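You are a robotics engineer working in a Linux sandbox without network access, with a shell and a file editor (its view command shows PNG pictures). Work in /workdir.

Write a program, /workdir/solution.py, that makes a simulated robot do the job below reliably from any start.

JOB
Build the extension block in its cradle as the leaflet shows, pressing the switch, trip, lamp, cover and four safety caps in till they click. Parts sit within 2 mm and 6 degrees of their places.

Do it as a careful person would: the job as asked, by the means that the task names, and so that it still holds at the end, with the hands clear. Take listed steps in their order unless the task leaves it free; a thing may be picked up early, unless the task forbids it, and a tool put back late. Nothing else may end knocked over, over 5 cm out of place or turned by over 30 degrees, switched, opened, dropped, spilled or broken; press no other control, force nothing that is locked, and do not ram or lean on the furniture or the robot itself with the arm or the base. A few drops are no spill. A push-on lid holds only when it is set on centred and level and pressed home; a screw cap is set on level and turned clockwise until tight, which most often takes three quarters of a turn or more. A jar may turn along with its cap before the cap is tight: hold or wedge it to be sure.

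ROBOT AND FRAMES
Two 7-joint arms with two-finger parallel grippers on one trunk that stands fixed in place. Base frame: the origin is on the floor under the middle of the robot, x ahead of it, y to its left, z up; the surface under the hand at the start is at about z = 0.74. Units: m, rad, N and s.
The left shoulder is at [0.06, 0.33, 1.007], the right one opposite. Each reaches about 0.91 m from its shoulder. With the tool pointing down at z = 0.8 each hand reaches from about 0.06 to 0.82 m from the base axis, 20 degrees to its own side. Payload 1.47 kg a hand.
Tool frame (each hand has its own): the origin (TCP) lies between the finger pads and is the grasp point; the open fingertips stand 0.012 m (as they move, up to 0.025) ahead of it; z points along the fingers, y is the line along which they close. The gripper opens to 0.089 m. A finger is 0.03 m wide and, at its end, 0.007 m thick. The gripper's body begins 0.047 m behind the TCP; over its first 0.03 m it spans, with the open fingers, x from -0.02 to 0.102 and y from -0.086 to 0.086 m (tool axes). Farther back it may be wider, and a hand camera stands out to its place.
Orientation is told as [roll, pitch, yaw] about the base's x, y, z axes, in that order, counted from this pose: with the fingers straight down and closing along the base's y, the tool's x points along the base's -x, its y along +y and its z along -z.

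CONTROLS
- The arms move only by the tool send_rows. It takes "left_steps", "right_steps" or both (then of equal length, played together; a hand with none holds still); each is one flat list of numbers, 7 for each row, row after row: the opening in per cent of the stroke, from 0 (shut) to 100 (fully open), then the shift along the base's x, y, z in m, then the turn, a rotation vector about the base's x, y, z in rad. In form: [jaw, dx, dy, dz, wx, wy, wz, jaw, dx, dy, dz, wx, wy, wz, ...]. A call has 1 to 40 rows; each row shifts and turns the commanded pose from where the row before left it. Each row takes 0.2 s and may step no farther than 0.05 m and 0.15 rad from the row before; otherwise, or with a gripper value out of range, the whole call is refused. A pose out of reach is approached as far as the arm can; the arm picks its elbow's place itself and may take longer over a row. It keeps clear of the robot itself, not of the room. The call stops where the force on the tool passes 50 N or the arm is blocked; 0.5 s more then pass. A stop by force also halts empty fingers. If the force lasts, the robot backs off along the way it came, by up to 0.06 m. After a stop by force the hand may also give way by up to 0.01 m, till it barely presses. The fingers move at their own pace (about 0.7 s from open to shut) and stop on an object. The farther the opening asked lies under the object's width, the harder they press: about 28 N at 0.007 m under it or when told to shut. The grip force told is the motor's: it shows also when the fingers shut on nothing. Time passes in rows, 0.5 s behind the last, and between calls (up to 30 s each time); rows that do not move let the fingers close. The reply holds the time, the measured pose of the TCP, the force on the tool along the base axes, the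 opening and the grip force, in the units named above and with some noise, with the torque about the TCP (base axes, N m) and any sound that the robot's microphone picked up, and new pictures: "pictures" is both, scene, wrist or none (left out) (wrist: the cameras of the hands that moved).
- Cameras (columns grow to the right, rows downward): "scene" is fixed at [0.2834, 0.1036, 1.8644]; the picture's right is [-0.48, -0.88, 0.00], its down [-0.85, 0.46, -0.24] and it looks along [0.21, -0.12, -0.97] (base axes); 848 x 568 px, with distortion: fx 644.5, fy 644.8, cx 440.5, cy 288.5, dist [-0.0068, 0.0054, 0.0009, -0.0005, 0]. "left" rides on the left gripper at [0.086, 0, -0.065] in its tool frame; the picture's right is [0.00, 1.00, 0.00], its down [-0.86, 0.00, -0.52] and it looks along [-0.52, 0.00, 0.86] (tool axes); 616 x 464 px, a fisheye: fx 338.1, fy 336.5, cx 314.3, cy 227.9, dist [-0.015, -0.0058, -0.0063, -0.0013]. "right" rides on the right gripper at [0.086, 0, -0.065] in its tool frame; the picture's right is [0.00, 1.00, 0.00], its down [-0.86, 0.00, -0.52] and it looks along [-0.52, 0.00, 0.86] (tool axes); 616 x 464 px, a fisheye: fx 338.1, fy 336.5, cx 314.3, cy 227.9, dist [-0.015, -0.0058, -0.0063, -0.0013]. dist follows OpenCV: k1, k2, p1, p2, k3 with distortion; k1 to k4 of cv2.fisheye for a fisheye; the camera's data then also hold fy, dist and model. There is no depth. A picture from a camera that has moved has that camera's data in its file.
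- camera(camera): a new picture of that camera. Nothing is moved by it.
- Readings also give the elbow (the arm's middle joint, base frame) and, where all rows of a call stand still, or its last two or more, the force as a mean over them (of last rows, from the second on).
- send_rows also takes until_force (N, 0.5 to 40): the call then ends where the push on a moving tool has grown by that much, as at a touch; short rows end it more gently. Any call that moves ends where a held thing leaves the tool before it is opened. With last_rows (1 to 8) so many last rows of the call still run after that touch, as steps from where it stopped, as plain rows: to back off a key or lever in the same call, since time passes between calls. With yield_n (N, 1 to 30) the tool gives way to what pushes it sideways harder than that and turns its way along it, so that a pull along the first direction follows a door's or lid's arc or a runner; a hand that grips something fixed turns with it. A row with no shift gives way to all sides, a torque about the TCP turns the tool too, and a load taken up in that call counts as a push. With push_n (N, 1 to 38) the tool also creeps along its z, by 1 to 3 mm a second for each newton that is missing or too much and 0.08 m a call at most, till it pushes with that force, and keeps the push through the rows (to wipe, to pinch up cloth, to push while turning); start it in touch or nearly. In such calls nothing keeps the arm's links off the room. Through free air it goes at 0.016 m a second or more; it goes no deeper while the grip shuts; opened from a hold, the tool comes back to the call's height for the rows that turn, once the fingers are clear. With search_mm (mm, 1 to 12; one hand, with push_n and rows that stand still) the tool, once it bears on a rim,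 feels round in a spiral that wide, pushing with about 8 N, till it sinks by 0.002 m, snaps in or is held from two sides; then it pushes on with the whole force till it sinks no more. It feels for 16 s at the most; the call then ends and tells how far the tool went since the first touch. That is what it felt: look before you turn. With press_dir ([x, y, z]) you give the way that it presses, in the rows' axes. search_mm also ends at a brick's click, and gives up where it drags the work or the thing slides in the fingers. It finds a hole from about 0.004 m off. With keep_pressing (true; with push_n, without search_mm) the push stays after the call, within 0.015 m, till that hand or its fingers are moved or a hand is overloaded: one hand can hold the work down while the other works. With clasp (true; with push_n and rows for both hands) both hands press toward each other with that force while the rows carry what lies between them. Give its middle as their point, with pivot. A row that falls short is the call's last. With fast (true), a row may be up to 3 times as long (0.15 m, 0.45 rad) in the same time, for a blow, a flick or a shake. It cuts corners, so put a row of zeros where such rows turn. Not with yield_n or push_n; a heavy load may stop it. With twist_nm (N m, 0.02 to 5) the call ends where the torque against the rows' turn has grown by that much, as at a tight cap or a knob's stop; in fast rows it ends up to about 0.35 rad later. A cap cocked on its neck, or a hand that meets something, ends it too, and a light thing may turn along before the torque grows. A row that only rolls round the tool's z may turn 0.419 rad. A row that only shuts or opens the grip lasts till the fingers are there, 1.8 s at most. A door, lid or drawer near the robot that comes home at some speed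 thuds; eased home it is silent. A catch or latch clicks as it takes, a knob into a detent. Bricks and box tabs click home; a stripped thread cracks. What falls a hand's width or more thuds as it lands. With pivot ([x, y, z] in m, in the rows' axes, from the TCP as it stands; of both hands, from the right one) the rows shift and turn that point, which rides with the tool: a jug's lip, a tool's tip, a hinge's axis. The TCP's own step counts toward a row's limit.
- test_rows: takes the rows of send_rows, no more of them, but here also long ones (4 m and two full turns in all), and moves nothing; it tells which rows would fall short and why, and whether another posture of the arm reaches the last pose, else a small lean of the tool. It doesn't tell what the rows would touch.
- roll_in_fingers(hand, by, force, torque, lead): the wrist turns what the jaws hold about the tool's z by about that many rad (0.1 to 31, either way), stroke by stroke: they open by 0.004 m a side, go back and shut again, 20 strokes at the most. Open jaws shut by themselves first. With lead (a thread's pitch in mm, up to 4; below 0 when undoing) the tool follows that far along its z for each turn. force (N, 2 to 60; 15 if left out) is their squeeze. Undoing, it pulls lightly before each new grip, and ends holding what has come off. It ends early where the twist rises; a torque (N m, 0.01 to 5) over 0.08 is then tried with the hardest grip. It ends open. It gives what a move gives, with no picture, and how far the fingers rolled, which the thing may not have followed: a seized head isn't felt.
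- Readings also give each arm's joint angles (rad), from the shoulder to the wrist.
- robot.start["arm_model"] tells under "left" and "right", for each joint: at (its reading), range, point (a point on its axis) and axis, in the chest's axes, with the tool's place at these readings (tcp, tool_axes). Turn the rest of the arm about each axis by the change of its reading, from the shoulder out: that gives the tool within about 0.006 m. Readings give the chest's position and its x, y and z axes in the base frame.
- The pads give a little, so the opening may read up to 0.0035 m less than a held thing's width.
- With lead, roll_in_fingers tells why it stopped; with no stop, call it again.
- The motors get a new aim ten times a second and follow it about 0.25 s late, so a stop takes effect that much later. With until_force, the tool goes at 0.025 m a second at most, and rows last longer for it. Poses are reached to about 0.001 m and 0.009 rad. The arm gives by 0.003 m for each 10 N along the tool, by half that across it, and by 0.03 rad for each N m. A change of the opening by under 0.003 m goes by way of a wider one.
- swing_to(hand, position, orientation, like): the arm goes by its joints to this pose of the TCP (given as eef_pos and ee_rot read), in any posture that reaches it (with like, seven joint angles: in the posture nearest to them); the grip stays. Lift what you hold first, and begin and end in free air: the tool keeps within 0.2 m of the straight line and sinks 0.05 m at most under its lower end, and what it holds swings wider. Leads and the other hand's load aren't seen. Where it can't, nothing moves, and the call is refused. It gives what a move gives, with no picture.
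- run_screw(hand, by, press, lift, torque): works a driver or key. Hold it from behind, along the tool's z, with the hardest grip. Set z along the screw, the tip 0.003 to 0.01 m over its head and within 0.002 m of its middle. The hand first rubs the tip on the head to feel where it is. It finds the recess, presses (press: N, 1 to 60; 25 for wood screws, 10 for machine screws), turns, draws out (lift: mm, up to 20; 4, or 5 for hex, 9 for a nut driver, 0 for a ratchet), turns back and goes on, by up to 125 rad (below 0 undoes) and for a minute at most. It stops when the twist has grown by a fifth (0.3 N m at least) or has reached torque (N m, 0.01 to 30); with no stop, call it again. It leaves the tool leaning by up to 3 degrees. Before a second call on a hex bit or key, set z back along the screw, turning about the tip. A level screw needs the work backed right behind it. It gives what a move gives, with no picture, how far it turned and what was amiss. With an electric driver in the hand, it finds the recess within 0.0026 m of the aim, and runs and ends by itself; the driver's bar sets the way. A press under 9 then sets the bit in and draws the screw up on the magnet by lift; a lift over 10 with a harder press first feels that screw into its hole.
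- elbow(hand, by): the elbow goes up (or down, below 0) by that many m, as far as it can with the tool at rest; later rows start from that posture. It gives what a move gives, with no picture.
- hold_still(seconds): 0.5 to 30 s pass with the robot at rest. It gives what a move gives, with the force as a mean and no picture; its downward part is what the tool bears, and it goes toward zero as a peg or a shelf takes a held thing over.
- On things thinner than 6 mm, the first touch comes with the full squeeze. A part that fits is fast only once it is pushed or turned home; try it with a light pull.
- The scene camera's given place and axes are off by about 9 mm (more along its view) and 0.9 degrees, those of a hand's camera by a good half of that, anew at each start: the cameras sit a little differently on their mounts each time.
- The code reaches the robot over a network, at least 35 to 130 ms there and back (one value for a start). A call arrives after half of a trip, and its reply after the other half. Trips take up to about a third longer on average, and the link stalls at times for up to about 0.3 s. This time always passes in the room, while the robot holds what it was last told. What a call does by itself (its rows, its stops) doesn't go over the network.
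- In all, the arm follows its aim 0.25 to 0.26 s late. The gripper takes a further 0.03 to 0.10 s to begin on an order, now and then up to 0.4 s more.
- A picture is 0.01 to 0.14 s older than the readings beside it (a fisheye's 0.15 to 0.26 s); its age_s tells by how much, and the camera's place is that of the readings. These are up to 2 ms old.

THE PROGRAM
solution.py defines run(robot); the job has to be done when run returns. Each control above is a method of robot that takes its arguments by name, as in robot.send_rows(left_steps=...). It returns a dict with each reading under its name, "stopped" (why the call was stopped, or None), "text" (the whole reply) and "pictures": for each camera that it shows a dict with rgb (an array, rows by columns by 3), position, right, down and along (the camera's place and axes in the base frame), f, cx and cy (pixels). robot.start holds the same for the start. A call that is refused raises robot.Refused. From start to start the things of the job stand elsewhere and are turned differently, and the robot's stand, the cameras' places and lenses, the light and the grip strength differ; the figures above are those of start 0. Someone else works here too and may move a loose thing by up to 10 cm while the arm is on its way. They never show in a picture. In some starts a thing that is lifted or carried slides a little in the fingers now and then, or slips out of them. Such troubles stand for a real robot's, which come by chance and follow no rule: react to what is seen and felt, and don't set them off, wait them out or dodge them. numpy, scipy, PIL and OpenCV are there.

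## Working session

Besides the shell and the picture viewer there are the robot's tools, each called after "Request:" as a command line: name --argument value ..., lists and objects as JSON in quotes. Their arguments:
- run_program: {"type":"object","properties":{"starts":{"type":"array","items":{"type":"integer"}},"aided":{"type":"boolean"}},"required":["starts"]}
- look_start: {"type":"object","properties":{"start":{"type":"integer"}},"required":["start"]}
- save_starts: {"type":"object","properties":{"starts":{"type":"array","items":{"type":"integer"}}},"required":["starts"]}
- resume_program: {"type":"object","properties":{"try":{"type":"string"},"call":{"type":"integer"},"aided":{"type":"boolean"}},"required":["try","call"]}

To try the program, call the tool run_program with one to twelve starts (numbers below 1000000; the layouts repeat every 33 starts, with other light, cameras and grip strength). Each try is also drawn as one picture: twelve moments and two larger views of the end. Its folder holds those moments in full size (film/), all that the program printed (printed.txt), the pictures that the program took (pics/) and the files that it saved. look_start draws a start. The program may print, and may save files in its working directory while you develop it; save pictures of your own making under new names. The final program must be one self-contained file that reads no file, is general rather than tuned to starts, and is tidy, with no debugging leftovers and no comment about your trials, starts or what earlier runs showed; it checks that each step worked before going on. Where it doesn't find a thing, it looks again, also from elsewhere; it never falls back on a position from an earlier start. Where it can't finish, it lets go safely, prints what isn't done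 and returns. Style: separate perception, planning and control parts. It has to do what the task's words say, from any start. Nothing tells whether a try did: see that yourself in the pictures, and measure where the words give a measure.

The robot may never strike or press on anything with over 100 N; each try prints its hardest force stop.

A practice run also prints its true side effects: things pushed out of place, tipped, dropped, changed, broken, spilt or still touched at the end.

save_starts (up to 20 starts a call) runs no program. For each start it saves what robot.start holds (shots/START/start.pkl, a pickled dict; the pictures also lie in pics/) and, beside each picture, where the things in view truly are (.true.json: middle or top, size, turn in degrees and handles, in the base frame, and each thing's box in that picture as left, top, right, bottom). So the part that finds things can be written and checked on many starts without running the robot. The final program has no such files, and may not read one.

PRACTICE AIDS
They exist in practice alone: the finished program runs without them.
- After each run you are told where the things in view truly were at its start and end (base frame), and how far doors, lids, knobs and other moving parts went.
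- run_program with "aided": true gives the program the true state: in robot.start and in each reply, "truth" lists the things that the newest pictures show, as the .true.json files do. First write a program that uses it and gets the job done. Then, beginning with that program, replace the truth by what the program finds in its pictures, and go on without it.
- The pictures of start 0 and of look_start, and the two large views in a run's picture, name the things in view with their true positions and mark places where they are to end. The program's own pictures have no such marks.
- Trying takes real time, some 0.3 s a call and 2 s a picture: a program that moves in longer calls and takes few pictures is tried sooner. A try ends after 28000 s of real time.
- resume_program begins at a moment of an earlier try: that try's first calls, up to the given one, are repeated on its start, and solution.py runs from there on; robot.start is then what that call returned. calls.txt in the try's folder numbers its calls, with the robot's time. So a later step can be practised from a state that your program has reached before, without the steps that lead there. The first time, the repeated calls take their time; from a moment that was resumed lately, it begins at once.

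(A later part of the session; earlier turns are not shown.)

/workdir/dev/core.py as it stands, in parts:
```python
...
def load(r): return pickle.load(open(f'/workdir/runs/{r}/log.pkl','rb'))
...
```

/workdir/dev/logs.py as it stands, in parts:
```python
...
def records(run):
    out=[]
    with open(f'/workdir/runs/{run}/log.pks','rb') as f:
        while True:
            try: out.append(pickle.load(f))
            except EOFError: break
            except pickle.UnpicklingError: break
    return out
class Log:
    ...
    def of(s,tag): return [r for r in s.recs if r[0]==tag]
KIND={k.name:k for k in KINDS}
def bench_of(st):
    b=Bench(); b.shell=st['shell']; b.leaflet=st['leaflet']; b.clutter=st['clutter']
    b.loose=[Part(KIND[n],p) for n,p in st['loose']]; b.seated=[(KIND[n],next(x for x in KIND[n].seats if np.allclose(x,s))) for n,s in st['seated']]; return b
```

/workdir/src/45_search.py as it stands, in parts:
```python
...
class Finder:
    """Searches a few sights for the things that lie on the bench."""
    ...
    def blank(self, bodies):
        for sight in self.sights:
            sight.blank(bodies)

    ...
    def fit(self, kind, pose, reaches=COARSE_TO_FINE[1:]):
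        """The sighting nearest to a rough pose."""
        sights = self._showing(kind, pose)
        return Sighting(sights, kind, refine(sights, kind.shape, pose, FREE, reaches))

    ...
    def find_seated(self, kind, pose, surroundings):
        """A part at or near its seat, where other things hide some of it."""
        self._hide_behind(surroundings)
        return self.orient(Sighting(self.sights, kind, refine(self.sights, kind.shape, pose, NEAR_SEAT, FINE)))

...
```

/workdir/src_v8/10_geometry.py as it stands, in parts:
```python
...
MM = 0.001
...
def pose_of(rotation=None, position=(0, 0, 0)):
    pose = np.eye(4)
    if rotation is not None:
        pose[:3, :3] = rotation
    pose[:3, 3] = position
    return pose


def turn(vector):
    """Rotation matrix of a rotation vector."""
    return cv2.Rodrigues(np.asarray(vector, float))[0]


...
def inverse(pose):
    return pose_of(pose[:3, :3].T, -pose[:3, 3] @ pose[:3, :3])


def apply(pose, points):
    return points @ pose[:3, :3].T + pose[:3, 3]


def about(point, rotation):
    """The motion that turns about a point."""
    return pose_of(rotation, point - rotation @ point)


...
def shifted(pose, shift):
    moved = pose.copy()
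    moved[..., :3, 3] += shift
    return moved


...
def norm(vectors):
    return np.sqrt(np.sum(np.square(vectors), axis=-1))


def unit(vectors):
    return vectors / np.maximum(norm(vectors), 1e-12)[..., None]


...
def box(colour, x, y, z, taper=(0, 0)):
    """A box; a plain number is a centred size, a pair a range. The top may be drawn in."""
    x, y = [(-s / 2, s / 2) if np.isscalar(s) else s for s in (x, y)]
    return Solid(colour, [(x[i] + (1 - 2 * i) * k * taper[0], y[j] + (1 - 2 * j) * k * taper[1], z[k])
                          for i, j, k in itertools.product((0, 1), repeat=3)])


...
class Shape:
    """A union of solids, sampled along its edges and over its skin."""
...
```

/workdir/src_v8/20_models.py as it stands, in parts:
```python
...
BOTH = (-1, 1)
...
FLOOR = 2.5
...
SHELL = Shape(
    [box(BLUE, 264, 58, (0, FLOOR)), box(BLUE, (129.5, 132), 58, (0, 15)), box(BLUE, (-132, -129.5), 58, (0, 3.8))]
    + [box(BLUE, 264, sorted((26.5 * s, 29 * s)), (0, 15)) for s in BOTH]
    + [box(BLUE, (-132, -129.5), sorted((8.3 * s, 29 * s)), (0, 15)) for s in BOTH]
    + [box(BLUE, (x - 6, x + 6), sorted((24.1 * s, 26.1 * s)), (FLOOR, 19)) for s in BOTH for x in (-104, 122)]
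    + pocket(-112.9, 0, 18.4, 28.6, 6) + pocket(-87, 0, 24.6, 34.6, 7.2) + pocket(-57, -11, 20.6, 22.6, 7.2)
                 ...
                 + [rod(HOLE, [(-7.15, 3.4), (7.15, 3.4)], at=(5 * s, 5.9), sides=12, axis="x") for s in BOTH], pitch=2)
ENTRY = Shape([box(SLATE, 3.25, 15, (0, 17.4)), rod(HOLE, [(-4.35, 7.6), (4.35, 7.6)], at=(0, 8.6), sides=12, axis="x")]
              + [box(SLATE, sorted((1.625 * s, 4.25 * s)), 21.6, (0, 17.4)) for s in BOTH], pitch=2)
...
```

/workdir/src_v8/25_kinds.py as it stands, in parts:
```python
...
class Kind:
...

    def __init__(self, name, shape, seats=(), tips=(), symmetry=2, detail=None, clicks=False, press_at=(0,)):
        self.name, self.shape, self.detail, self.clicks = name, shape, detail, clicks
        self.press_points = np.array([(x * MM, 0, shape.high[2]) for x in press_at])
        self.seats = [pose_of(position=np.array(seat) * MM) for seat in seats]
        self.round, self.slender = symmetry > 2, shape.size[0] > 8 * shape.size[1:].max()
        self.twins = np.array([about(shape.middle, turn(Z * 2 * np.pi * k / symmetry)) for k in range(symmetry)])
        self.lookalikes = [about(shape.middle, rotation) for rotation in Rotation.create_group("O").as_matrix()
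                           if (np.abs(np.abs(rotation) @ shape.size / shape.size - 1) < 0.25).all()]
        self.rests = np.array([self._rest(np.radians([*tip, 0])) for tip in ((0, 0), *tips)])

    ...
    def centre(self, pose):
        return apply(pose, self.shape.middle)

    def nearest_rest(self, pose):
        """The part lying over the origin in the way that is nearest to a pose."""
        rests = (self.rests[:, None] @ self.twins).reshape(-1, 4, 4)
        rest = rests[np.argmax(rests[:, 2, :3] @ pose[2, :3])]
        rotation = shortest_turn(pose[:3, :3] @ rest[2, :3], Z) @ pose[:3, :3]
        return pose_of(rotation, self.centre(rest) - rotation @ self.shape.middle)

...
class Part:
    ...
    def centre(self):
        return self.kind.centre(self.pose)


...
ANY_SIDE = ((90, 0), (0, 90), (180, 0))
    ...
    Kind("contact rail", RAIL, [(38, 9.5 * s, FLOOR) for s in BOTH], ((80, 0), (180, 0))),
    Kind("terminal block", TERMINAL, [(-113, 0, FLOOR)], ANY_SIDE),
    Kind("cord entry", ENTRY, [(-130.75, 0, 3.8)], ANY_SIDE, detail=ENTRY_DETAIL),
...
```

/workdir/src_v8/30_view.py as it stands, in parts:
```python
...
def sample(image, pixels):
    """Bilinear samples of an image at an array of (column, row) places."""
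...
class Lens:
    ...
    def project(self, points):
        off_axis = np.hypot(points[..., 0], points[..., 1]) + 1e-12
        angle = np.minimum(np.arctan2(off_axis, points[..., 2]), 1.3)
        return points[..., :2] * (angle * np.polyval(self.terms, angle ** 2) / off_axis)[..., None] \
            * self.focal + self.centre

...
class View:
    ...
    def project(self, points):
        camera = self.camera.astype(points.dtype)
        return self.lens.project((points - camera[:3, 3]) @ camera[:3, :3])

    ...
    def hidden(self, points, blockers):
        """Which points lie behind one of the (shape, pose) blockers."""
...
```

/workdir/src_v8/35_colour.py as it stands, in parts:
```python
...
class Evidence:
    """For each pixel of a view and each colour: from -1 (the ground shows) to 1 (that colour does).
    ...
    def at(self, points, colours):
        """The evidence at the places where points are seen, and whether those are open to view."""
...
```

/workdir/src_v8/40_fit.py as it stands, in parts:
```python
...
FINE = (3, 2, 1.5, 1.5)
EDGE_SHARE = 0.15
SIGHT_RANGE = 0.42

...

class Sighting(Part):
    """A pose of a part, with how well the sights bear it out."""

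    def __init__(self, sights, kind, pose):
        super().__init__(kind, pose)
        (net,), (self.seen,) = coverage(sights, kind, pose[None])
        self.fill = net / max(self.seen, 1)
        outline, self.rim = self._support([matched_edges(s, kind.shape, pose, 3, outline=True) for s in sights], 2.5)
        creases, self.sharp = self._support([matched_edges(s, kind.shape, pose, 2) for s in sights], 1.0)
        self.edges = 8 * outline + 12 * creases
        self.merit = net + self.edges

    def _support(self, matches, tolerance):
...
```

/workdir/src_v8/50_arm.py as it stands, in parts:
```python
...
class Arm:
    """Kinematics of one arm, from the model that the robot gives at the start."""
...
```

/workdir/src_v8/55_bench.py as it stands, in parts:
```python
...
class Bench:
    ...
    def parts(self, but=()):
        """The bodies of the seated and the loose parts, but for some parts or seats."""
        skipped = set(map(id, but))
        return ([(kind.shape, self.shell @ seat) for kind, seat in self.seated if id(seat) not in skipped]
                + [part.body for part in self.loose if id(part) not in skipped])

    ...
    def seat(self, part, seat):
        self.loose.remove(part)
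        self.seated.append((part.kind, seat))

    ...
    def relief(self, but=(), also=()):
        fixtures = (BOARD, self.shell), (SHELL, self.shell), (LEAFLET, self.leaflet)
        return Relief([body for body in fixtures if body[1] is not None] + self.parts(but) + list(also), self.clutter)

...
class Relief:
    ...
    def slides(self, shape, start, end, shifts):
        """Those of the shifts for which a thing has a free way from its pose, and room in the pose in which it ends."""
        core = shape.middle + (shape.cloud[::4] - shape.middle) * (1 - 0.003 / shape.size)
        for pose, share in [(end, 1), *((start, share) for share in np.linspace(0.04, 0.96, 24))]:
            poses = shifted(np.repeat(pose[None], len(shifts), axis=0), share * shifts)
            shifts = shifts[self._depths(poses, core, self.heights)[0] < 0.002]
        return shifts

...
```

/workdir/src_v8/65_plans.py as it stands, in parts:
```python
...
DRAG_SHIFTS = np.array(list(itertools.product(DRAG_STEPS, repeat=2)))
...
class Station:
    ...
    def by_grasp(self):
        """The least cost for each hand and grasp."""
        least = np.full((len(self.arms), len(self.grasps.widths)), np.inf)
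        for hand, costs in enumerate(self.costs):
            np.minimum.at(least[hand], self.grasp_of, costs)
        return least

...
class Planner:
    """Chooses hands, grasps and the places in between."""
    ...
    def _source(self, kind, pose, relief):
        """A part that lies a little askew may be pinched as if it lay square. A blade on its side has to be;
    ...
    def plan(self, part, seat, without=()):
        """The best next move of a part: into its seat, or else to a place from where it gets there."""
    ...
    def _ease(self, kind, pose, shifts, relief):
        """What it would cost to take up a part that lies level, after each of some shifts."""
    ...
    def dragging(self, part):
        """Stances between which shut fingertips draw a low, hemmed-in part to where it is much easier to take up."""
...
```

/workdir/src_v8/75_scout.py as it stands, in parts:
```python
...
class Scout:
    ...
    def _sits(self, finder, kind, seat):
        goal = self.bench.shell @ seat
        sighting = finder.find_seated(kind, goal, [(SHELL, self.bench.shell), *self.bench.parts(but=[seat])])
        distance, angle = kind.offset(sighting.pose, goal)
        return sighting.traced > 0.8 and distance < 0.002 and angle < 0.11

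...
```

View /workdir/v/t106.png

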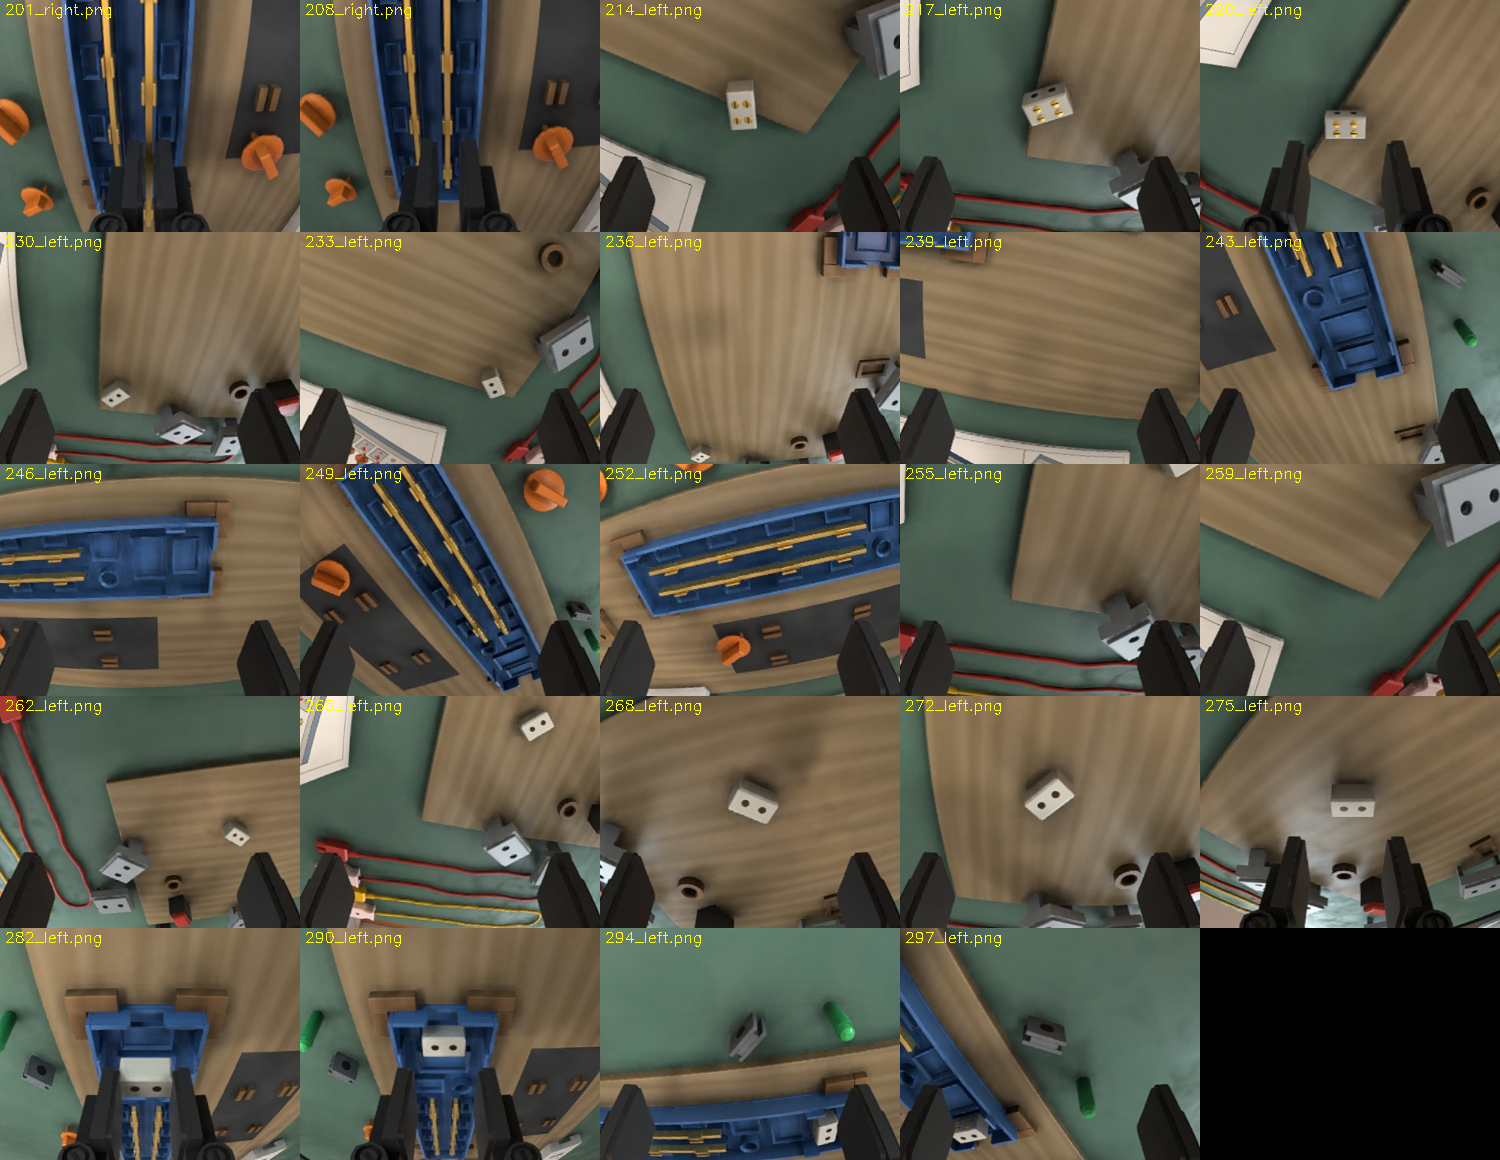

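```bash
cd /workdir && cat dev/logs.py dev/trace.py dev/resume.py; ls runs/*/log.pks | sed 's/runs\///;s/\/log.pks//' | tr '\n' ' '; sed -n '/^class View/,/^class Edges/p' src/30_view.py; sed -n '/^class Shape/,$p' src/10_geometry.py; cat runs/050_start106/pics/268_left.json; df -h /workdir | tail -1
```

```text
exec(open('/workdir/dev/core.py').read())
def records(run):
    out=[]
    with open(f'/workdir/runs/{run}/log.pks','rb') as f:
        while True:
            try: out.append(pickle.load(f))
            except EOFError: break
            except pickle.UnpicklingError: break
    return out
class Log:
    def __init__(s,run):
        s.recs=records(run); s.views={r[1]:r for r in s.recs if r[0]=='view'}
    def view(s,n):
        _,num,call,hand,p,tool,opening,mount,truth=s.views[n]
        p=dict(p); p['rgb']=cv2.imdecode(p['rgb'],1); v=View(p,tool,opening,mount); v.truth=truth; v.call=call; v.hand=hand; v.number=n; return v
    def of(s,tag): return [r for r in s.recs if r[0]==tag]
KIND={k.name:k for k in KINDS}
def bench_of(st):
    b=Bench(); b.shell=st['shell']; b.leaflet=st['leaflet']; b.clutter=st['clutter']
    b.loose=[Part(KIND[n],p) for n,p in st['loose']]; b.seated=[(KIND[n],next(x for x in KIND[n].seats if np.allclose(x,s))) for n,s in st['seated']]; return b


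# ---- development hooks
import pickle as _pk, time as _tm, traceback as _tb, zlib as _zl
np.set_printoptions(precision=1, suppress=True, linewidth=200)
_LOG = open('trace.txt', 'w', buffering=1); _PIC = open('log.pks', 'wb'); _S = {'n': 0, 'pic': 0, 'tag': ''}
_KEY = {'contact rail':'rail','terminal block':'terminal','cord entry':'entry','switch':'switch','trip':'trip','lamp':'lamp','outlet insert':'insert','cover':'cover','safety cap':'cap'}
def _say(*a): print('%4d %5.0f' % (_S['n'], _S.get('clock', 0)), *a, file=_LOG)
def _dump(*a): _pk.dump(a, _PIC); _PIC.flush()
def _true(kind, pose):
    c = kind.centre(pose); ts = [t for t in _S.get('truth') or [] if _KEY[kind.name] in t['name']]
    if not ts: return ''
    t = min(ts, key=lambda t: norm(c - t['centre']))
    return 'err%s tilt %.0f/%d' % ((c - t['centre']) * 1000, np.degrees(np.arccos(np.clip(pose[2, 2], -1, 1))), t['tilt'])
def _q(s): return 'f%.2f r%.2f s%.2f' % (s.fill, s.rim, s.sharp)
def _v(a): return '[' + ' '.join('%.1f' % x for x in a) + ']'
def _wrap(cls, name, after=None, before=None):
    old = getattr(cls, name)
    def new(self, *a, **k):
        if before: before(self, *a, **k)
        r = old(self, *a, **k)
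        if after: after(r, self, *a, **k)
        return r
    setattr(cls, name, new)
def _called(r, self, control, **k):
    _S['n'] += 1; _S['clock'] = r['clock']
    if r.get('truth'): _S['truth'] = r['truth']
    if r.get('heard'): _say('   heard', r['heard'])
    if r['stopped'] and 'until_force' in k and 'changed by as much' not in r['stopped'] and 'touch' not in r['stopped']: _say('   ?', r['stopped'][:110])
    if r['stopped'] and 'until_force' not in k or 'out of reach' in r['text'] or control != 'send_rows':
        _say('   !!', control, r['stopped'], [l for l in r['text'].split('\n') if not l.startswith(('left_', 'right_', 'clock', 'chest', 'truth'))][:4])
_wrap(Link, 'call', _called)
def _looked(v, hand):
    _S['pic'] += 1; v.number = _S['pic']; p = dict(hand.link.readings['pictures'][hand.side]); p['rgb'] = cv2.imencode('.png', v.rgb)[1]
    _dump('view', v.number, _S['n'], hand.index, p, v.tool, v.opening, hand.mount, hand.link.readings.get('truth'))
_wrap(Hand, 'look', _looked)
def _state(b): return dict(shell=b.shell, leaflet=b.leaflet, loose=[(p.kind.name, p.pose) for p in b.loose], seated=[(k.name, s) for k, s in b.seated], clutter=b.clutter)
def _surveyed(r, sc):
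    _say('survey', len(sc.bench.loose), 'missing', [k.name for k in sc.bench.missing()], 'shell', sc.bench.shell[:3, 3] * 1000, 'clutter', len(sc.bench.clutter), 'cpu %.0f' % _tm.process_time())
    _dump('survey', _state(sc.bench), [h.mount for h in sc.hands])
_wrap(Scout, 'survey', _surveyed)
_wrap(Scout, '_calibrate', lambda r, sc, hand, shell: _say('cal', hand.side, r[:3, 3] * 1000, 'from', shell[:3, 3] * 1000))
_wrap(Scout, 'search', lambda r, sc, kind: _say('  found', kind.name, [(p.centre * 1000) for p in sc.bench.loose if p.kind is kind]), lambda sc, kind: _say('  search', kind.name))
def _nums(f): return [s.view.number for s in f.sights]
def _ident(r, f, part, radius):
    _say('  seen', _nums(f), *((_v(r.centre * 1000), _true(part.kind, r.pose), _q(r)) if r else [None])); _dump('identify', _nums(f), part.kind.name, part.pose, r and r.pose, _state(_S['job'].bench))
_wrap(Finder, 'identify', _ident)
_wrap(Job, 'advance', None, lambda j: (_S.update(job=j), [_say('==', kind.name, seat[:2, 3] * 1000, 'cpu %.0f' % _tm.process_time()) for kind, seat in j.remaining()[:1]]))
def _desc(s):
    g = inverse(s.pose) @ s.tool
    return '%s t%.0f c%s tip%s' % ('LR'[s.hand], np.degrees(np.arccos(np.clip(-s.tool[2, 2], -1, 1))), 'xyz'[np.argmax(abs(g[:3, 1]))], (apply(g, Z * fingertip_lead(s.width)) * 1000).round().astype(int).tolist())
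def _planned(p, pl, part, *a, **k):
    _say('  plan', p and '%.1f %s %s-> %s %s' % (p.cost, _desc(p.pick), 'HANDOVER ' if p.handover else '', _desc(p.place), 'SEAT' if p.seats else 'mat%s' % (p.place.pose[:2, 3] * 1000)))
_wrap(Planner, 'plan', _planned); _wrap(Planner, 'clearing', _planned)
_wrap(Planner, 'dragging', lambda r, pl, part: r and _say('  drag', 'LR'[r[0].hand], r[0].tool[:3, 3] * 1000, 'by', (r[1].tool[:3, 3] - r[0].tool[:3, 3]) * 1000))
_wrap(Scout, 'recheck', lambda r, sc, part, hand, f: _say('  recheck', (part.centre - apply(inverse(r), part.centre)) * 1000, _true(part.kind, part.pose)))
_wrap(Fitter, '_seize', lambda r, ft, hand, kind, st, tool: _say('  seized w%.1f/%.1f' % (hand.opening * 1000, st.width * 1000), 'miss', apply(inverse(hand.pose), tool[:3, 3]) * 1000))
def _held(r, f, kind, pose, tool):
    d = step_between(*[inverse(tool) @ p @ pose_of(position=kind.shape.middle) for p in (pose, r.pose)])
    _say('  held', _nums(f), d[:3] * 1000, np.degrees(d[3:]), _q(r), _true(kind, r.pose), 'prior', _true(kind, pose)); _dump('held', _nums(f), kind.name, pose, tool, r.pose, _state(_S['job'].bench))
_wrap(Finder, 'find_held', _held)
def _force(h): return np.array(h.link.readings[h.side + '_wrist_force'])
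_wrap(Fitter, '_sink', lambda r, ft, hand, tool, force, step: _say('  sink', force, 'left %.1f' % (r * 1000), (hand.pose[:2, 3] - tool[:2, 3]) * 1000))
_wrap(Fitter, '_insert', lambda r, ft, hand, tool, probes: _say('  pushed', r, (hand.pose[:3, 3] - tool[:3, 3]) * 1000, 'F', _force(hand)))
def _seated(r, f, kind, pose, sur):
    d, a = kind.offset(r.pose, pose)
    _say('  seat', _nums(f), (r.centre - kind.centre(pose)) * 1000, '%.1f deg' % np.degrees(a), _q(r), 'true', _true(kind, pose)); _dump('seat', _nums(f), kind.name, pose, r.pose, _state(_S['job'].bench))
_wrap(Finder, 'find_seated', _seated)
_wrap(Fitter, 'press', lambda r, ft, k, s: _say('  pressed', k.name, r))
_wrap(Finder, 'follow', lambda r, f, shape, pose, sur: _say('  block', _nums(f), (r[0][:2, 3] - pose[:2, 3]) * 1000, 'yaw %.1f n %.0f share %.2f' % (turn_between(pose, r[0])[2] * 1000, r[1], r[2])))
_wrap(Scout, 'audit', lambda r, sc: _say('  audit', [k.name for k, _ in r]))
def _followed(r, h, poses, **k):
    d = step_between(h.aim, h.pose); _dump('call', _S['n'], h.index, h.aim, h.pose, _force(h), h.opening, h.jaw, len(poses), k, h.link.readings['stopped'], h.link.readings['text'] if not r else None, h.joints)
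_wrap(Hand, 'follow', _followed)
_wrap(Mover, '_unwind', lambda r, m, h: _say('  unwound', h.side, h.joints), lambda m, h: _say('  unwind', h.side, h.joints))
_old_init = Setback.__init__
def _init(self, *a): _old_init(self, *a); _say('  SETBACK', *a)
Setback.__init__ = _init
_run = run
def run(robot):
    try: _run(robot)
    except Exception: _say(_tb.format_exc()); raise
    finally: _say('END cpu %.0f' % _tm.process_time(), 'rss', __import__('resource').getrusage(0).ru_maxrss // 1024)


def _resumed(robot, run, record):
    """A Job in the state that an earlier run had at an identify record (first view number)."""
    import types
    recs = []
    with open(f'/workdir/runs/{run}/log.pks', 'rb') as f:
        try:
            while True: recs.append(_pk.load(f))
        except EOFError: pass
    now, first = robot.start, _pk.load(open('/workdir/shots/%s/start.pkl' % (int(run.split('start')[1])), 'rb'))
    proxy = types.SimpleNamespace(start=first, Refused=robot.Refused, **{k: getattr(robot, k) for k in ('send_rows', 'test_rows', 'swing_to', 'hold_still', 'camera')})
    job = Job(proxy); job.link.readings = now; _S['job'] = job; _S['truth'] = now.get('truth')
    for hand, mount in zip(job.hands, [r for r in recs if r[0] == 'survey'][0][2]):
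        hand.mount, hand.aim, hand.jaw = mount, hand.pose, hand.opening
    st = [r for r in recs if r[0] == 'identify' and r[1][0] == record][0][5]; K = {k.name: k for k in KINDS}; b = job.bench
    b.shell, b.leaflet, b.clutter = st['shell'], st['leaflet'], st['clutter']
    b.loose = [Part(K[n], p) for n, p in st['loose']]
    b.seated = [(K[n], next(x for x in K[n].seats if np.allclose(x, s))) for n, s in st['seated']]
    _dump('survey', _state(b), [h.mount for h in job.hands])
    return job
017_start0 020_start0 021_start0 022_start0 023_start0 024_start0 026_start11 035_start11 035_start14 035_start18 035_start2 035_start22 035_start25 035_start3 035_start6 036_start22 037_start22 038_start12 038_start162 038_start17 038_start195 038_start30 038_start63 038_start7 038_start96 039_start17 039_start200 039_start201 039_start202 039_start203 039_start204 039_start205 039_start96 042_start107 042_start111 class View:
    """One picture of a hand camera, with the tool's pose and opening at that moment."""

    def __init__(self, picture, tool, opening, mount):
        self.lens = Lens(picture)
        self.rgb = np.asarray(picture["rgb"], np.uint8)
        self.smooth = cv2.GaussianBlur(np.log(self.rgb + np.float32(20)), (0, 0), 0.6)
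        self.tool, self.opening = tool, opening
        self.set_mount(mount)

    def set_mount(self, mount):
        self.camera = self.tool @ mount
        self.eye = self.camera[:3, 3]

    def project(self, points):
        camera = self.camera.astype(points.dtype)
        return self.lens.project((points - camera[:3, 3]) @ camera[:3, :3])

    def rays(self, pixels):
        return self.lens.rays(pixels) @ self.camera[:3, :3].T

    def on_level(self, rays, height):
        """Where rays meet a level plane."""
        return self.eye + rays * ((height - self.eye[2]) / np.minimum(rays[..., 2:], -1e-3))

    def fingers(self):
        return [(FINGER, self.tool @ pose) for pose in finger_poses(self.opening)]

    def hidden(self, points, blockers):
        """Which points lie behind one of the (shape, pose) blockers."""
        hidden = np.zeros(len(points), bool)
        sights = unit(points - self.eye)
        for shape, pose in blockers:
            towards = apply(pose, shape.middle) - self.eye
            near = np.flatnonzero((sights @ towards) ** 2 > towards @ towards - shape.size @ shape.size / 4)
            if len(near):
                back = inverse(pose)
                hidden[near] |= shape.crosses(apply(back, self.eye), apply(back, points[near]))
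        return hidden


class Edges:
class Shape:
    """A union of solids, sampled along its edges and over its skin."""

    def __init__(self, solids, pitch=2.5):
        self.solids = solids
        self.pitch = pitch * MM
        self.planes = np.vstack([s.planes for s in solids])
        self.first_plane = np.cumsum([0] + [len(s.planes) for s in solids[:-1]])
        self.corners = np.vstack([s.corners for s in solids])
        self.low, self.high = self.corners.min(axis=0), self.corners.max(axis=0)
        self.radius = norm(self.corners).max()
        self.middle, self.size = (self.low + self.high) / 2, self.high - self.low
        self.colours = sorted({s.colour for s in solids})
        self._sample_edges()
        self._sample_skin()
        self.cloud = np.vstack([self.corners, self.edge_points, self.skin_points])

    def _sample_edges(self):
        points, tangents, faces = [], [], []
        for solid, first in zip(self.solids, self.first_plane):
            for start, end, a, b in solid.edges:
                count = max(1, round(norm(end - start) / self.pitch))
                for share in (np.arange(count) + 0.5) / count:
                    points.append(start + share * (end - start))
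                    tangents.append(unit(end - start))
                    faces.append((first + a, first + b))
        points, tangents, faces = np.array(points), np.array(tangents), np.array(faces)
        normals = self.planes[faces, :3]
        angles = (np.arange(24) + 0.5) * np.pi / 12
        ring = (np.cos(angles)[:, None] * normals[:, None, 0]
                + np.sin(angles)[:, None] * np.cross(tangents, normals[:, 0])[:, None])
        free = np.array([self.distance(points + 0.05 * MM * ring[:, k]) > 0 for k in range(len(angles))]).T
        crease = (free.sum(axis=1) >= 3) & (free.sum(axis=1) != len(angles) // 2)
        smooth = np.sum(normals[:, 0] * normals[:, 1], axis=1) > 0.84
        keep = crease | (smooth & (free.sum(axis=1) >= len(angles) // 2))
        self.edge_points, self.edge_tangents = points[keep], tangents[keep]
        self.edge_normals, self.edge_smooth = normals[keep], smooth[keep]
        self.edge_outward = unit(np.sum(ring * free[..., None], axis=1))[keep]

    def _sample_skin(self):
        skins = [s.skin(self.pitch) for s in self.solids]
        colours = np.concatenate([[s.colour] * len(skin) for s, skin in zip(self.solids, skins)])
        skin = np.vstack(skins)
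        keep = self.distance(skin[:, :3] + 0.02 * MM * skin[:, 3:6]) > 0
        self.skin_points, self.skin_normals, self.skin_areas = skin[keep, :3], skin[keep, 3:6], skin[keep, 6]
        self.skin_colours = colours[keep]

    def distance(self, points):
        """Signed distance of points from the shape (never too large)."""
        heights = points @ self.planes[:, :3].T + self.planes[:, 3]
        return np.maximum.reduceat(heights, self.first_plane, axis=1).min(axis=1)

    def _cuts(self, eye, points, until):
        """How far along the line from the eye to each point it cuts each plane, and enters and leaves each solid."""
        height = (self.planes[:, :3] @ eye + self.planes[:, 3]).astype(np.float32)
        rate = (points - eye).astype(np.float32) @ self.planes[:, :3].T.astype(np.float32)
        rate[rate == 0] = 1e-12
        share = -height / rate
        enters = np.maximum.reduceat(np.where(rate < 0, share, 0), self.first_plane, axis=1)
        leaves = np.minimum.reduceat(np.where(rate > 0, share, until), self.first_plane, axis=1)
        return share, np.maximum(enters, 0), np.minimum(leaves, until)

    def crosses(self, eye, points, until=1.0):
        """Whether the line from the eye to each point (`until` times as far) meets the shape."""
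        _, enters, leaves = self._cuts(eye, points, until)
        return (enters < leaves).any(axis=1)

    def faces_met(self, eye, points):
        """The number of the face that the line from the eye to each point meets first, or -1."""
        share, enters, leaves = self._cuts(eye, points, 1.0)
        first = np.where(enters < leaves, enters, np.inf).min(axis=1)
        return np.where(np.isfinite(first), np.argmax(np.abs(share - first[:, None]) < 1e-6, axis=1), -1)


{"position": [0.7032, 0.2826, 0.8799], "right": [-0.2903, -0.957, -0.0026], "down": [-0.8194, 0.2472, 0.5173], "along": [-0.4944, 0.1523, -0.8558], "f": 338.1, "cx": 314.3, "cy": 227.9, "fy": 336.5, "dist": [-0.015, -0.0058, -0.0063, -0.0013], "model": "fisheye", "age_s": 0.174}/dev/vda        252G  6.4G   75G   8% /
```

```bash
cd /workdir && cat dev/ed.py dev/core.py | head -30 && python - <<'E'
import sys; sys.path.insert(0,'dev')
def sub(f,a,b):
    s=open('src/'+f).read(); assert s.count(a)==1,(f,a); open('src/'+f,'w').write(s.replace(a,b))
sub('20_models.py','''ENTRY = Shape([box(SLATE, 3.25''','''# The terminal block is nearly square: its screws and wire holes (middle, then the way each faces) tell its sides apart.
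TERMINAL_MARKS = [(np.array(middle) * MM, facing) for s in BOTH for t in BOTH
                  for middle, facing in (((3 * s, 5 * t, 13.3), Z), ((7.1 * s, 5 * t, 5.9), s * X))]
ENTRY = Shape([box(SLATE, 3.25''')
sub('25_kinds.py','''detail=None, clicks=False, press_at=(0,)):
        self.name, self.shape, self.detail, self.clicks = name, shape, detail, clicks''','''detail=None, marks=(), clicks=False, press_at=(0,)):
        self.name, self.shape, self.detail, self.marks, self.clicks = name, shape, detail, marks, clicks''')
sub('25_kinds.py','[(-113, 0, FLOOR)], ANY_SIDE)','[(-113, 0, FLOOR)], ANY_SIDE, marks=TERMINAL_MARKS)')
sub('40_fit.py','''class Sighting(Part):''','''def mark_support(sight, pose, middle, facing):
    """The pixels of a screw or hole: above 0 if it is darker than the pale face on both its sides, else below 0."""
    view, points = sight.view, apply(pose, middle + np.outer((-4.3, -0.9, 0, 0.9, 4.3), Y) * MM)
    way = view.eye - points[2]
    slant = unit(way) @ pose[:3, :3] @ facing
    if slant < 0.25 or not sight.at(points, MAT)[1].all() or view.hidden(points, sight.blockers).any():
        return 0
    blue = sample(view.smooth, view.project(points)[None])[0, :, 2]
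    contrast = blue[[0, -1]].min() - blue[1:-1].mean()
    return np.clip(contrast / MARK_CONTRAST - 1, -1, 1) * slant * (0.0032 * view.lens.focal[0] / norm(way)) ** 2


class Sighting(Part):''')
sub('40_fit.py','''EDGE_SHARE = 0.15
''','''EDGE_SHARE, MARK_CONTRAST = 0.15, 0.18
''')
sub('40_fit.py','''        self.merit = net + self.edges
''','''        self.marks = sum(mark_support(sight, pose, *mark) for sight in sights for mark in kind.marks)
        self.merit = net + self.edges + 10 * self.marks
''')
sub('75_scout.py','return sighting.traced > 0.8 and distance','return sighting.traced > 0.8 and sighting.marks >= 0 and distance')
E
grep -n -A6 "^def sample" src/*; grep -n -A12 "def look" src/70_hand.py; grep -n NOMINAL_MOUNT src/30_view.py
cat > dev/g1.py <<'E'
exec(open('/workdir/dev/logs.py').read())
import glob,time
K=KIND['terminal block']; rolls=[about(np.array([0,0,0.00645]),turn(Y*k*np.pi/2)) for k in range(4)]
for f in sorted(glob.glob('/workdir/runs/0[34][2589]*/log.pks')):
    run=f.split('/')[-2]; L=Log(run); out=[]
    for r in L.of('identify'):
        _,nums,name,pose,res,st=r
        if res is None or name!=K.name: continue
        b=bench_of(st); part=min((p for p in b.loose if p.kind is K),key=lambda p:norm(p.centre-K.centre(pose)))
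        F=Finder([Evidence(L.view(n),b.shell) for n in nums],b.shell); F.blank(b.parts(but=[part]))
        ss=[F.fit(K,res@q) for q in rolls]
        out.append('id up%.1f '%res[2,2]+' '.join('%.0f/%.0f'%(s.merit/100,s.marks) for s in ss))
    for r in L.of('seat'):
        _,nums,name,pose,res,st=r
        if name!=K.name: continue
        b=bench_of(st); F=Finder([Evidence(L.view(n),b.shell) for n in nums],b.shell)
        s=F.find_seated(K,pose,[(SHELL,b.shell),*b.parts(but=K.seats)])
        tot=sum(abs(mark_support(x,s.pose,*m)) for x in F.sights for m in K.marks)
        out.append('seat %.0f/%.0f'%(s.marks,tot))
    print(run,' | '.join(out),flush=True)
E
cat > dev/g2.py <<'E'
exec(open('/workdir/dev/logs.py').read())
np.set_printoptions(precision=3,suppress=True,linewidth=200)
L=Log('035_start2'); b=bench_of(L.of('survey')[0][1]); K=KIND['contact rail']
start=pickle.load(open('/workdir/shots/2/start.pkl','rb')); arms=[Arm(start,s) for s in ('left','right')]
rails=sorted([p for p in b.loose if p.kind is K],key=lambda p:p.centre[0]); b.seat(rails[0],K.seats[0]); part=rails[1]
print(b.shell,b.leaflet,inverse(b.shell)@b.leaflet,part.centre,[(p.kind.name,p.centre) for p in b.loose])
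pickle.dump((L.of('survey')[0][1]),open('/tmp/st2.pkl','wb'))
P=Planner(b,arms)
for yaw in (-101,79):
    part.pose=shifted(pose_of(turn(Z*np.radians(yaw)))@K.rests[1],(0.842,-0.093,0.74)); rel=b.relief(but=[part])
    print('yaw',yaw,'head',part.pose[:3,2],'in shell',apply(inverse(b.shell),apply(part.pose,K.shape.corners))[:,1].min(),'to leaflet',apply(inverse(b.leaflet),apply(part.pose,K.shape.corners))[:,1].max())
    here=P._source(K,part.pose,rel); print('here',(here.grasps.weakness+here.by_grasp()).min())
    print('drag',P.dragging(part) is not None,'plan',P.plan(part,K.seats[1]) is not None)
    rest=shifted(K.nearest_rest(part.pose),(*part.centre[:2],0.74))
    sh=rel.slides(K.shape,part.pose,rest,DRAG_SHIFTS@b.shell[:3,:2].T); c=P._ease(K,rest,sh,rel)+8*norm(sh)
    print(len(sh),[(sh[k][:2],round(c[k],1)) for k in np.argsort(c)[:12]])
E
(timeout 100 python dev/g1.py > /tmp/g1.txt 2>&1 &) ; timeout 100 python dev/g2.py; sleep 20; cat /tmp/g1.txt
```

```text
def sub(f,a,b,n=1):
    import glob
    f=glob.glob('/workdir/src/%s*'%f)[0] if f[:2].isdigit() else f
    s=open(f).read(); assert a in s,(f,a); open(f,'w').write(s.replace(a,b,n))
def between(f,a,b,new):
    import glob
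    f=glob.glob('/workdir/src/%s*'%f)[0] if f[:2].isdigit() else f
    s=open(f).read(); i=s.index(a); j=s.index(b,i) if b else len(s); open(f,'w').write(s[:i]+new+s[j:])
import glob,sys,os,pickle,time
os.environ.setdefault('OMP_NUM_THREADS','1'); os.environ.setdefault('OPENBLAS_NUM_THREADS','1')
for _f in sorted(glob.glob('/workdir/src/*.py')): exec(compile(open(_f).read(),_f,'exec'))
np.set_printoptions(precision=3,suppress=True,linewidth=200)
_R0=np.diag([-1.,1,-1])
def toolpose(last,h): return pose_of(Rotation.from_euler('xyz',last[h+'_ee_rot']).as_matrix()@_R0,last[h+'_eef_pos'])
def campose(p):
    M=np.array([p['right'],p['down'],p['along']]).T
    u,_,vt=np.linalg.svd(M); return pose_of(u@vt,p['position'])
def load(r): return pickle.load(open(f'/workdir/runs/{r}/log.pkl','rb'))
def mkview(e,mount=NOMINAL_MOUNT,mode='tool'):
    tag,h,o,last=e; p=o['pictures'][h]
    T=toolpose(last,h) if mode=='tool' else campose(p)@inverse(NOMINAL_MOUNT)
    v=View(p,T,last[h+'_width'],mount); v.tag=tag; v.hand=h; v.truth=o.get('truth'); v.last=last; v.pic=p
    return v
def overlay(view,bodies,S=4,pad=15,box=None,gamma=0.7,block=True,res=False):
    P=[];ED=[]
    for sh,po in bodies:
        e=Edges(view,sh,po,([b for b in view.fingers() if sh is not FINGER]+[b for b in bodies if b[1] is not po]) if block else ()); e.locate(po); P.append(e.pixels); ED.append(e)
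    A=np.vstack(P)
    if box is None:
        if len(A)==0: return np.zeros((10,10,3),np.uint8)
src/30_view.py:8:def sample(image, pixels):
src/30_view.py-9-    """Bilinear samples of an image at an array of (column, row) places."""
src/30_view.py-10-    flat = pixels.reshape(-1, 2).astype(np.float32)
src/30_view.py-11-    count = len(flat)
src/30_view.py-12-    flat = np.resize(flat, (count // 1024 + 1, 1024, 2))
src/30_view.py-13-    values = cv2.remap(image, flat, None, cv2.INTER_LINEAR, borderMode=cv2.BORDER_REPLICATE)
src/30_view.py-14-    return values.reshape(-1, *image.shape[2:])[:count].reshape(*pixels.shape[:-1], *image.shape[2:])
72:    def look(self):
73-        self.follow([self.aim] * 2, pictures="wrist")
74-        return View(self.link.readings["pictures"][self.side], self.pose, self.opening, self.mount)
75-
76-    def set_jaw(self, opening):
77-        self.jaw = min(opening, STROKE)
78-        self.follow([self.aim])
79-
80-    def _rows(self, poses):
81-        """The argument that takes the tool through some poses, and the aims on the way."""
82-        rows, aims = [], [self.aim]
83-        for pose in poses:
84-            step = np.round(step_between(aims[-1], pose) / ROW_GRAIN) * ROW_GRAIN
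5:NOMINAL_MOUNT = pose_of(turn([-0.4257, -0.4255, 1.5276]), (0.0863, 0, -0.0646))
[[ 0.     1.    -0.     0.623]
 [-1.     0.     0.    -0.075]
 [ 0.     0.     1.     0.749]
 [ 0.     0.     0.     1.   ]] [[ 0.011  1.     0.     0.873]
 [-1.     0.011  0.    -0.024]
 [ 0.    -0.     1.     0.74 ]
 [ 0.     0.     0.     1.   ]] [[ 1.    -0.011 -0.    -0.051]
 [ 0.011  1.     0.     0.25 ]
 [ 0.    -0.     1.    -0.009]
 [ 0.     0.     0.     1.   ]] [ 0.829 -0.093  0.747] [('cover', array([ 0.786, -0.398,  0.757])), ('outlet insert', array([ 0.438, -0.037,  0.754])), ('contact rail', array([ 0.829, -0.093,  0.747])), ('outlet insert', array([0.807, 0.123, 0.759])), ('outlet insert', array([ 0.545, -0.037,  0.754])), ('outlet insert', array([0.72 , 0.269, 0.763])), ('switch', array([0.44 , 0.24 , 0.756])), ('safety cap', array([ 0.528, -0.353,  0.752])), ('cord entry', array([0.578, 0.137, 0.758])), ('terminal block', array([0.556, 0.2  , 0.747])), ('safety cap', array([ 0.558, -0.42 ,  0.752])), ('safety cap', array([ 0.539, -0.113,  0.752])), ('lamp', array([0.654, 0.21 , 0.765])), ('safety cap', array([0.702, 0.041, 0.762])), ('trip', array([0.842, 0.209, 0.756]))]
yaw -101 head [-0.968  0.188  0.168] in shell 0.1992626745622873 to leaflet -0.009239838737075678
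here inf
drag False plan False
186 [(array([-0.004,  0.004]), np.float64(inf)), (array([-0.008,  0.004]), np.float64(inf)), (array([-0.012,  0.004]), np.float64(inf)), (array([-0.016,  0.004]), np.float64(inf)), (array([-0.02 ,  0.004]), np.float64(inf)), (array([-0.   ,  0.004]), np.float64(inf)), (array([0.004, 0.004]), np.float64(inf)), (array([0.008, 0.004]), np.float64(inf)), (array([-0.004,  0.008]), np.float64(inf)), (array([-0.008,  0.008]), np.float64(inf)), (array([-0.012,  0.008]), np.float64(inf)), (array([-0.016,  0.008]), np.float64(inf))]
yaw 79 head [ 0.968 -0.188  0.168] in shell 0.19703736733874988 to leaflet -0.01160116392375743
here inf
drag False plan False
183 [(array([-0.004,  0.004]), np.float64(inf)), (array([-0.008,  0.004]), np.float64(inf)), (array([-0.012,  0.004]), np.float64(inf)), (array([-0.016,  0.004]), np.float64(inf)), (array([-0.   ,  0.004]), np.float64(inf)), (array([0.004, 0.004]), np.float64(inf)), (array([0.008, 0.004]), np.float64(inf)), (array([0.012, 0.004]), np.float64(inf)), (array([-0.004,  0.008]), np.float64(inf)), (array([-0.008,  0.008]), np.float64(inf)), (array([-0.012,  0.008]), np.float64(inf)), (array([-0.016,  0.008]), np.float64(inf))]
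035_start11 
035_start14 
035_start18 
035_start2 
035_start22 
035_start25 
035_start3 
035_start6 
038_start12 id up1.0 232/427 146/-4 124/80 147/182 | seat 199/199
038_start162 id up1.0 242/418 127/-49 143/28 147/18 | seat 211/211
038_start17 id up1.0 276/456 189/12 159/56 136/-92 | id up-0.2 142/145 57/-233 120/191 88/-27 | id up0.0 172/201 131/-33 154/135 121/-177 | seat 201/201
038_start195 id up1.0 284/537 129/-106 166/79 158/6 | seat 246/246
038_start30 id up1.0 255/444 121/-77 146/36 147/49 | seat 212/212
038_start63 id up1.0 254/441 134/-53 150/35 149/27 | seat 220/220
038_start7 id up1.0 242/476 117/-139 140/56 119/-126 | seat 206/206
038_start96 id up1.0 249/496 120/-120 149/45 146/-9 | seat 217/217
039_start17 id up1.0 275/459 194/20 160/56 144/-60 | seat 201/201 | seat 274/274
039_start200 id up1.0 252/492 115/-26 143/57 157/-18 | seat 232/232 | seat 330/330
039_start201 id up1.0 248/361 127/-58 148/84 148/131 | seat 208/208 | seat 248/248
039_start202 id up-0.0 183/157 154/73 179/228 109/-356 | seat 258/258 | seat 296/296
039_start203 id up1.0 212/397 100/-46 116/33 114/-65 | id up-1.0 135/81 82/-191 85/-277 104/-170 | seat 237/237 | seat 240/240
039_start204 id up1.0 286/517 135/-59 158/56 146/97 | seat 243/243 | seat 282/282
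039_start205 id up1.0 246/466 157/185 136/51 117/-20 | seat 218/218 | seat 266/266
039_start96 id up1.0 241/484 118/-98 147/48 144/17 | seat 214/214 | seat 264/264
042_start107 id up1.0 254/434 125/41 142/52 171/98 | seat 201/201 | seat 240/240
042_start111 id up1.0 202/336 93/-158 116/109 124/55 | id up1.0 267/421 171/32 154/52 122/-66 | seat 226/226 | seat 320/320
```

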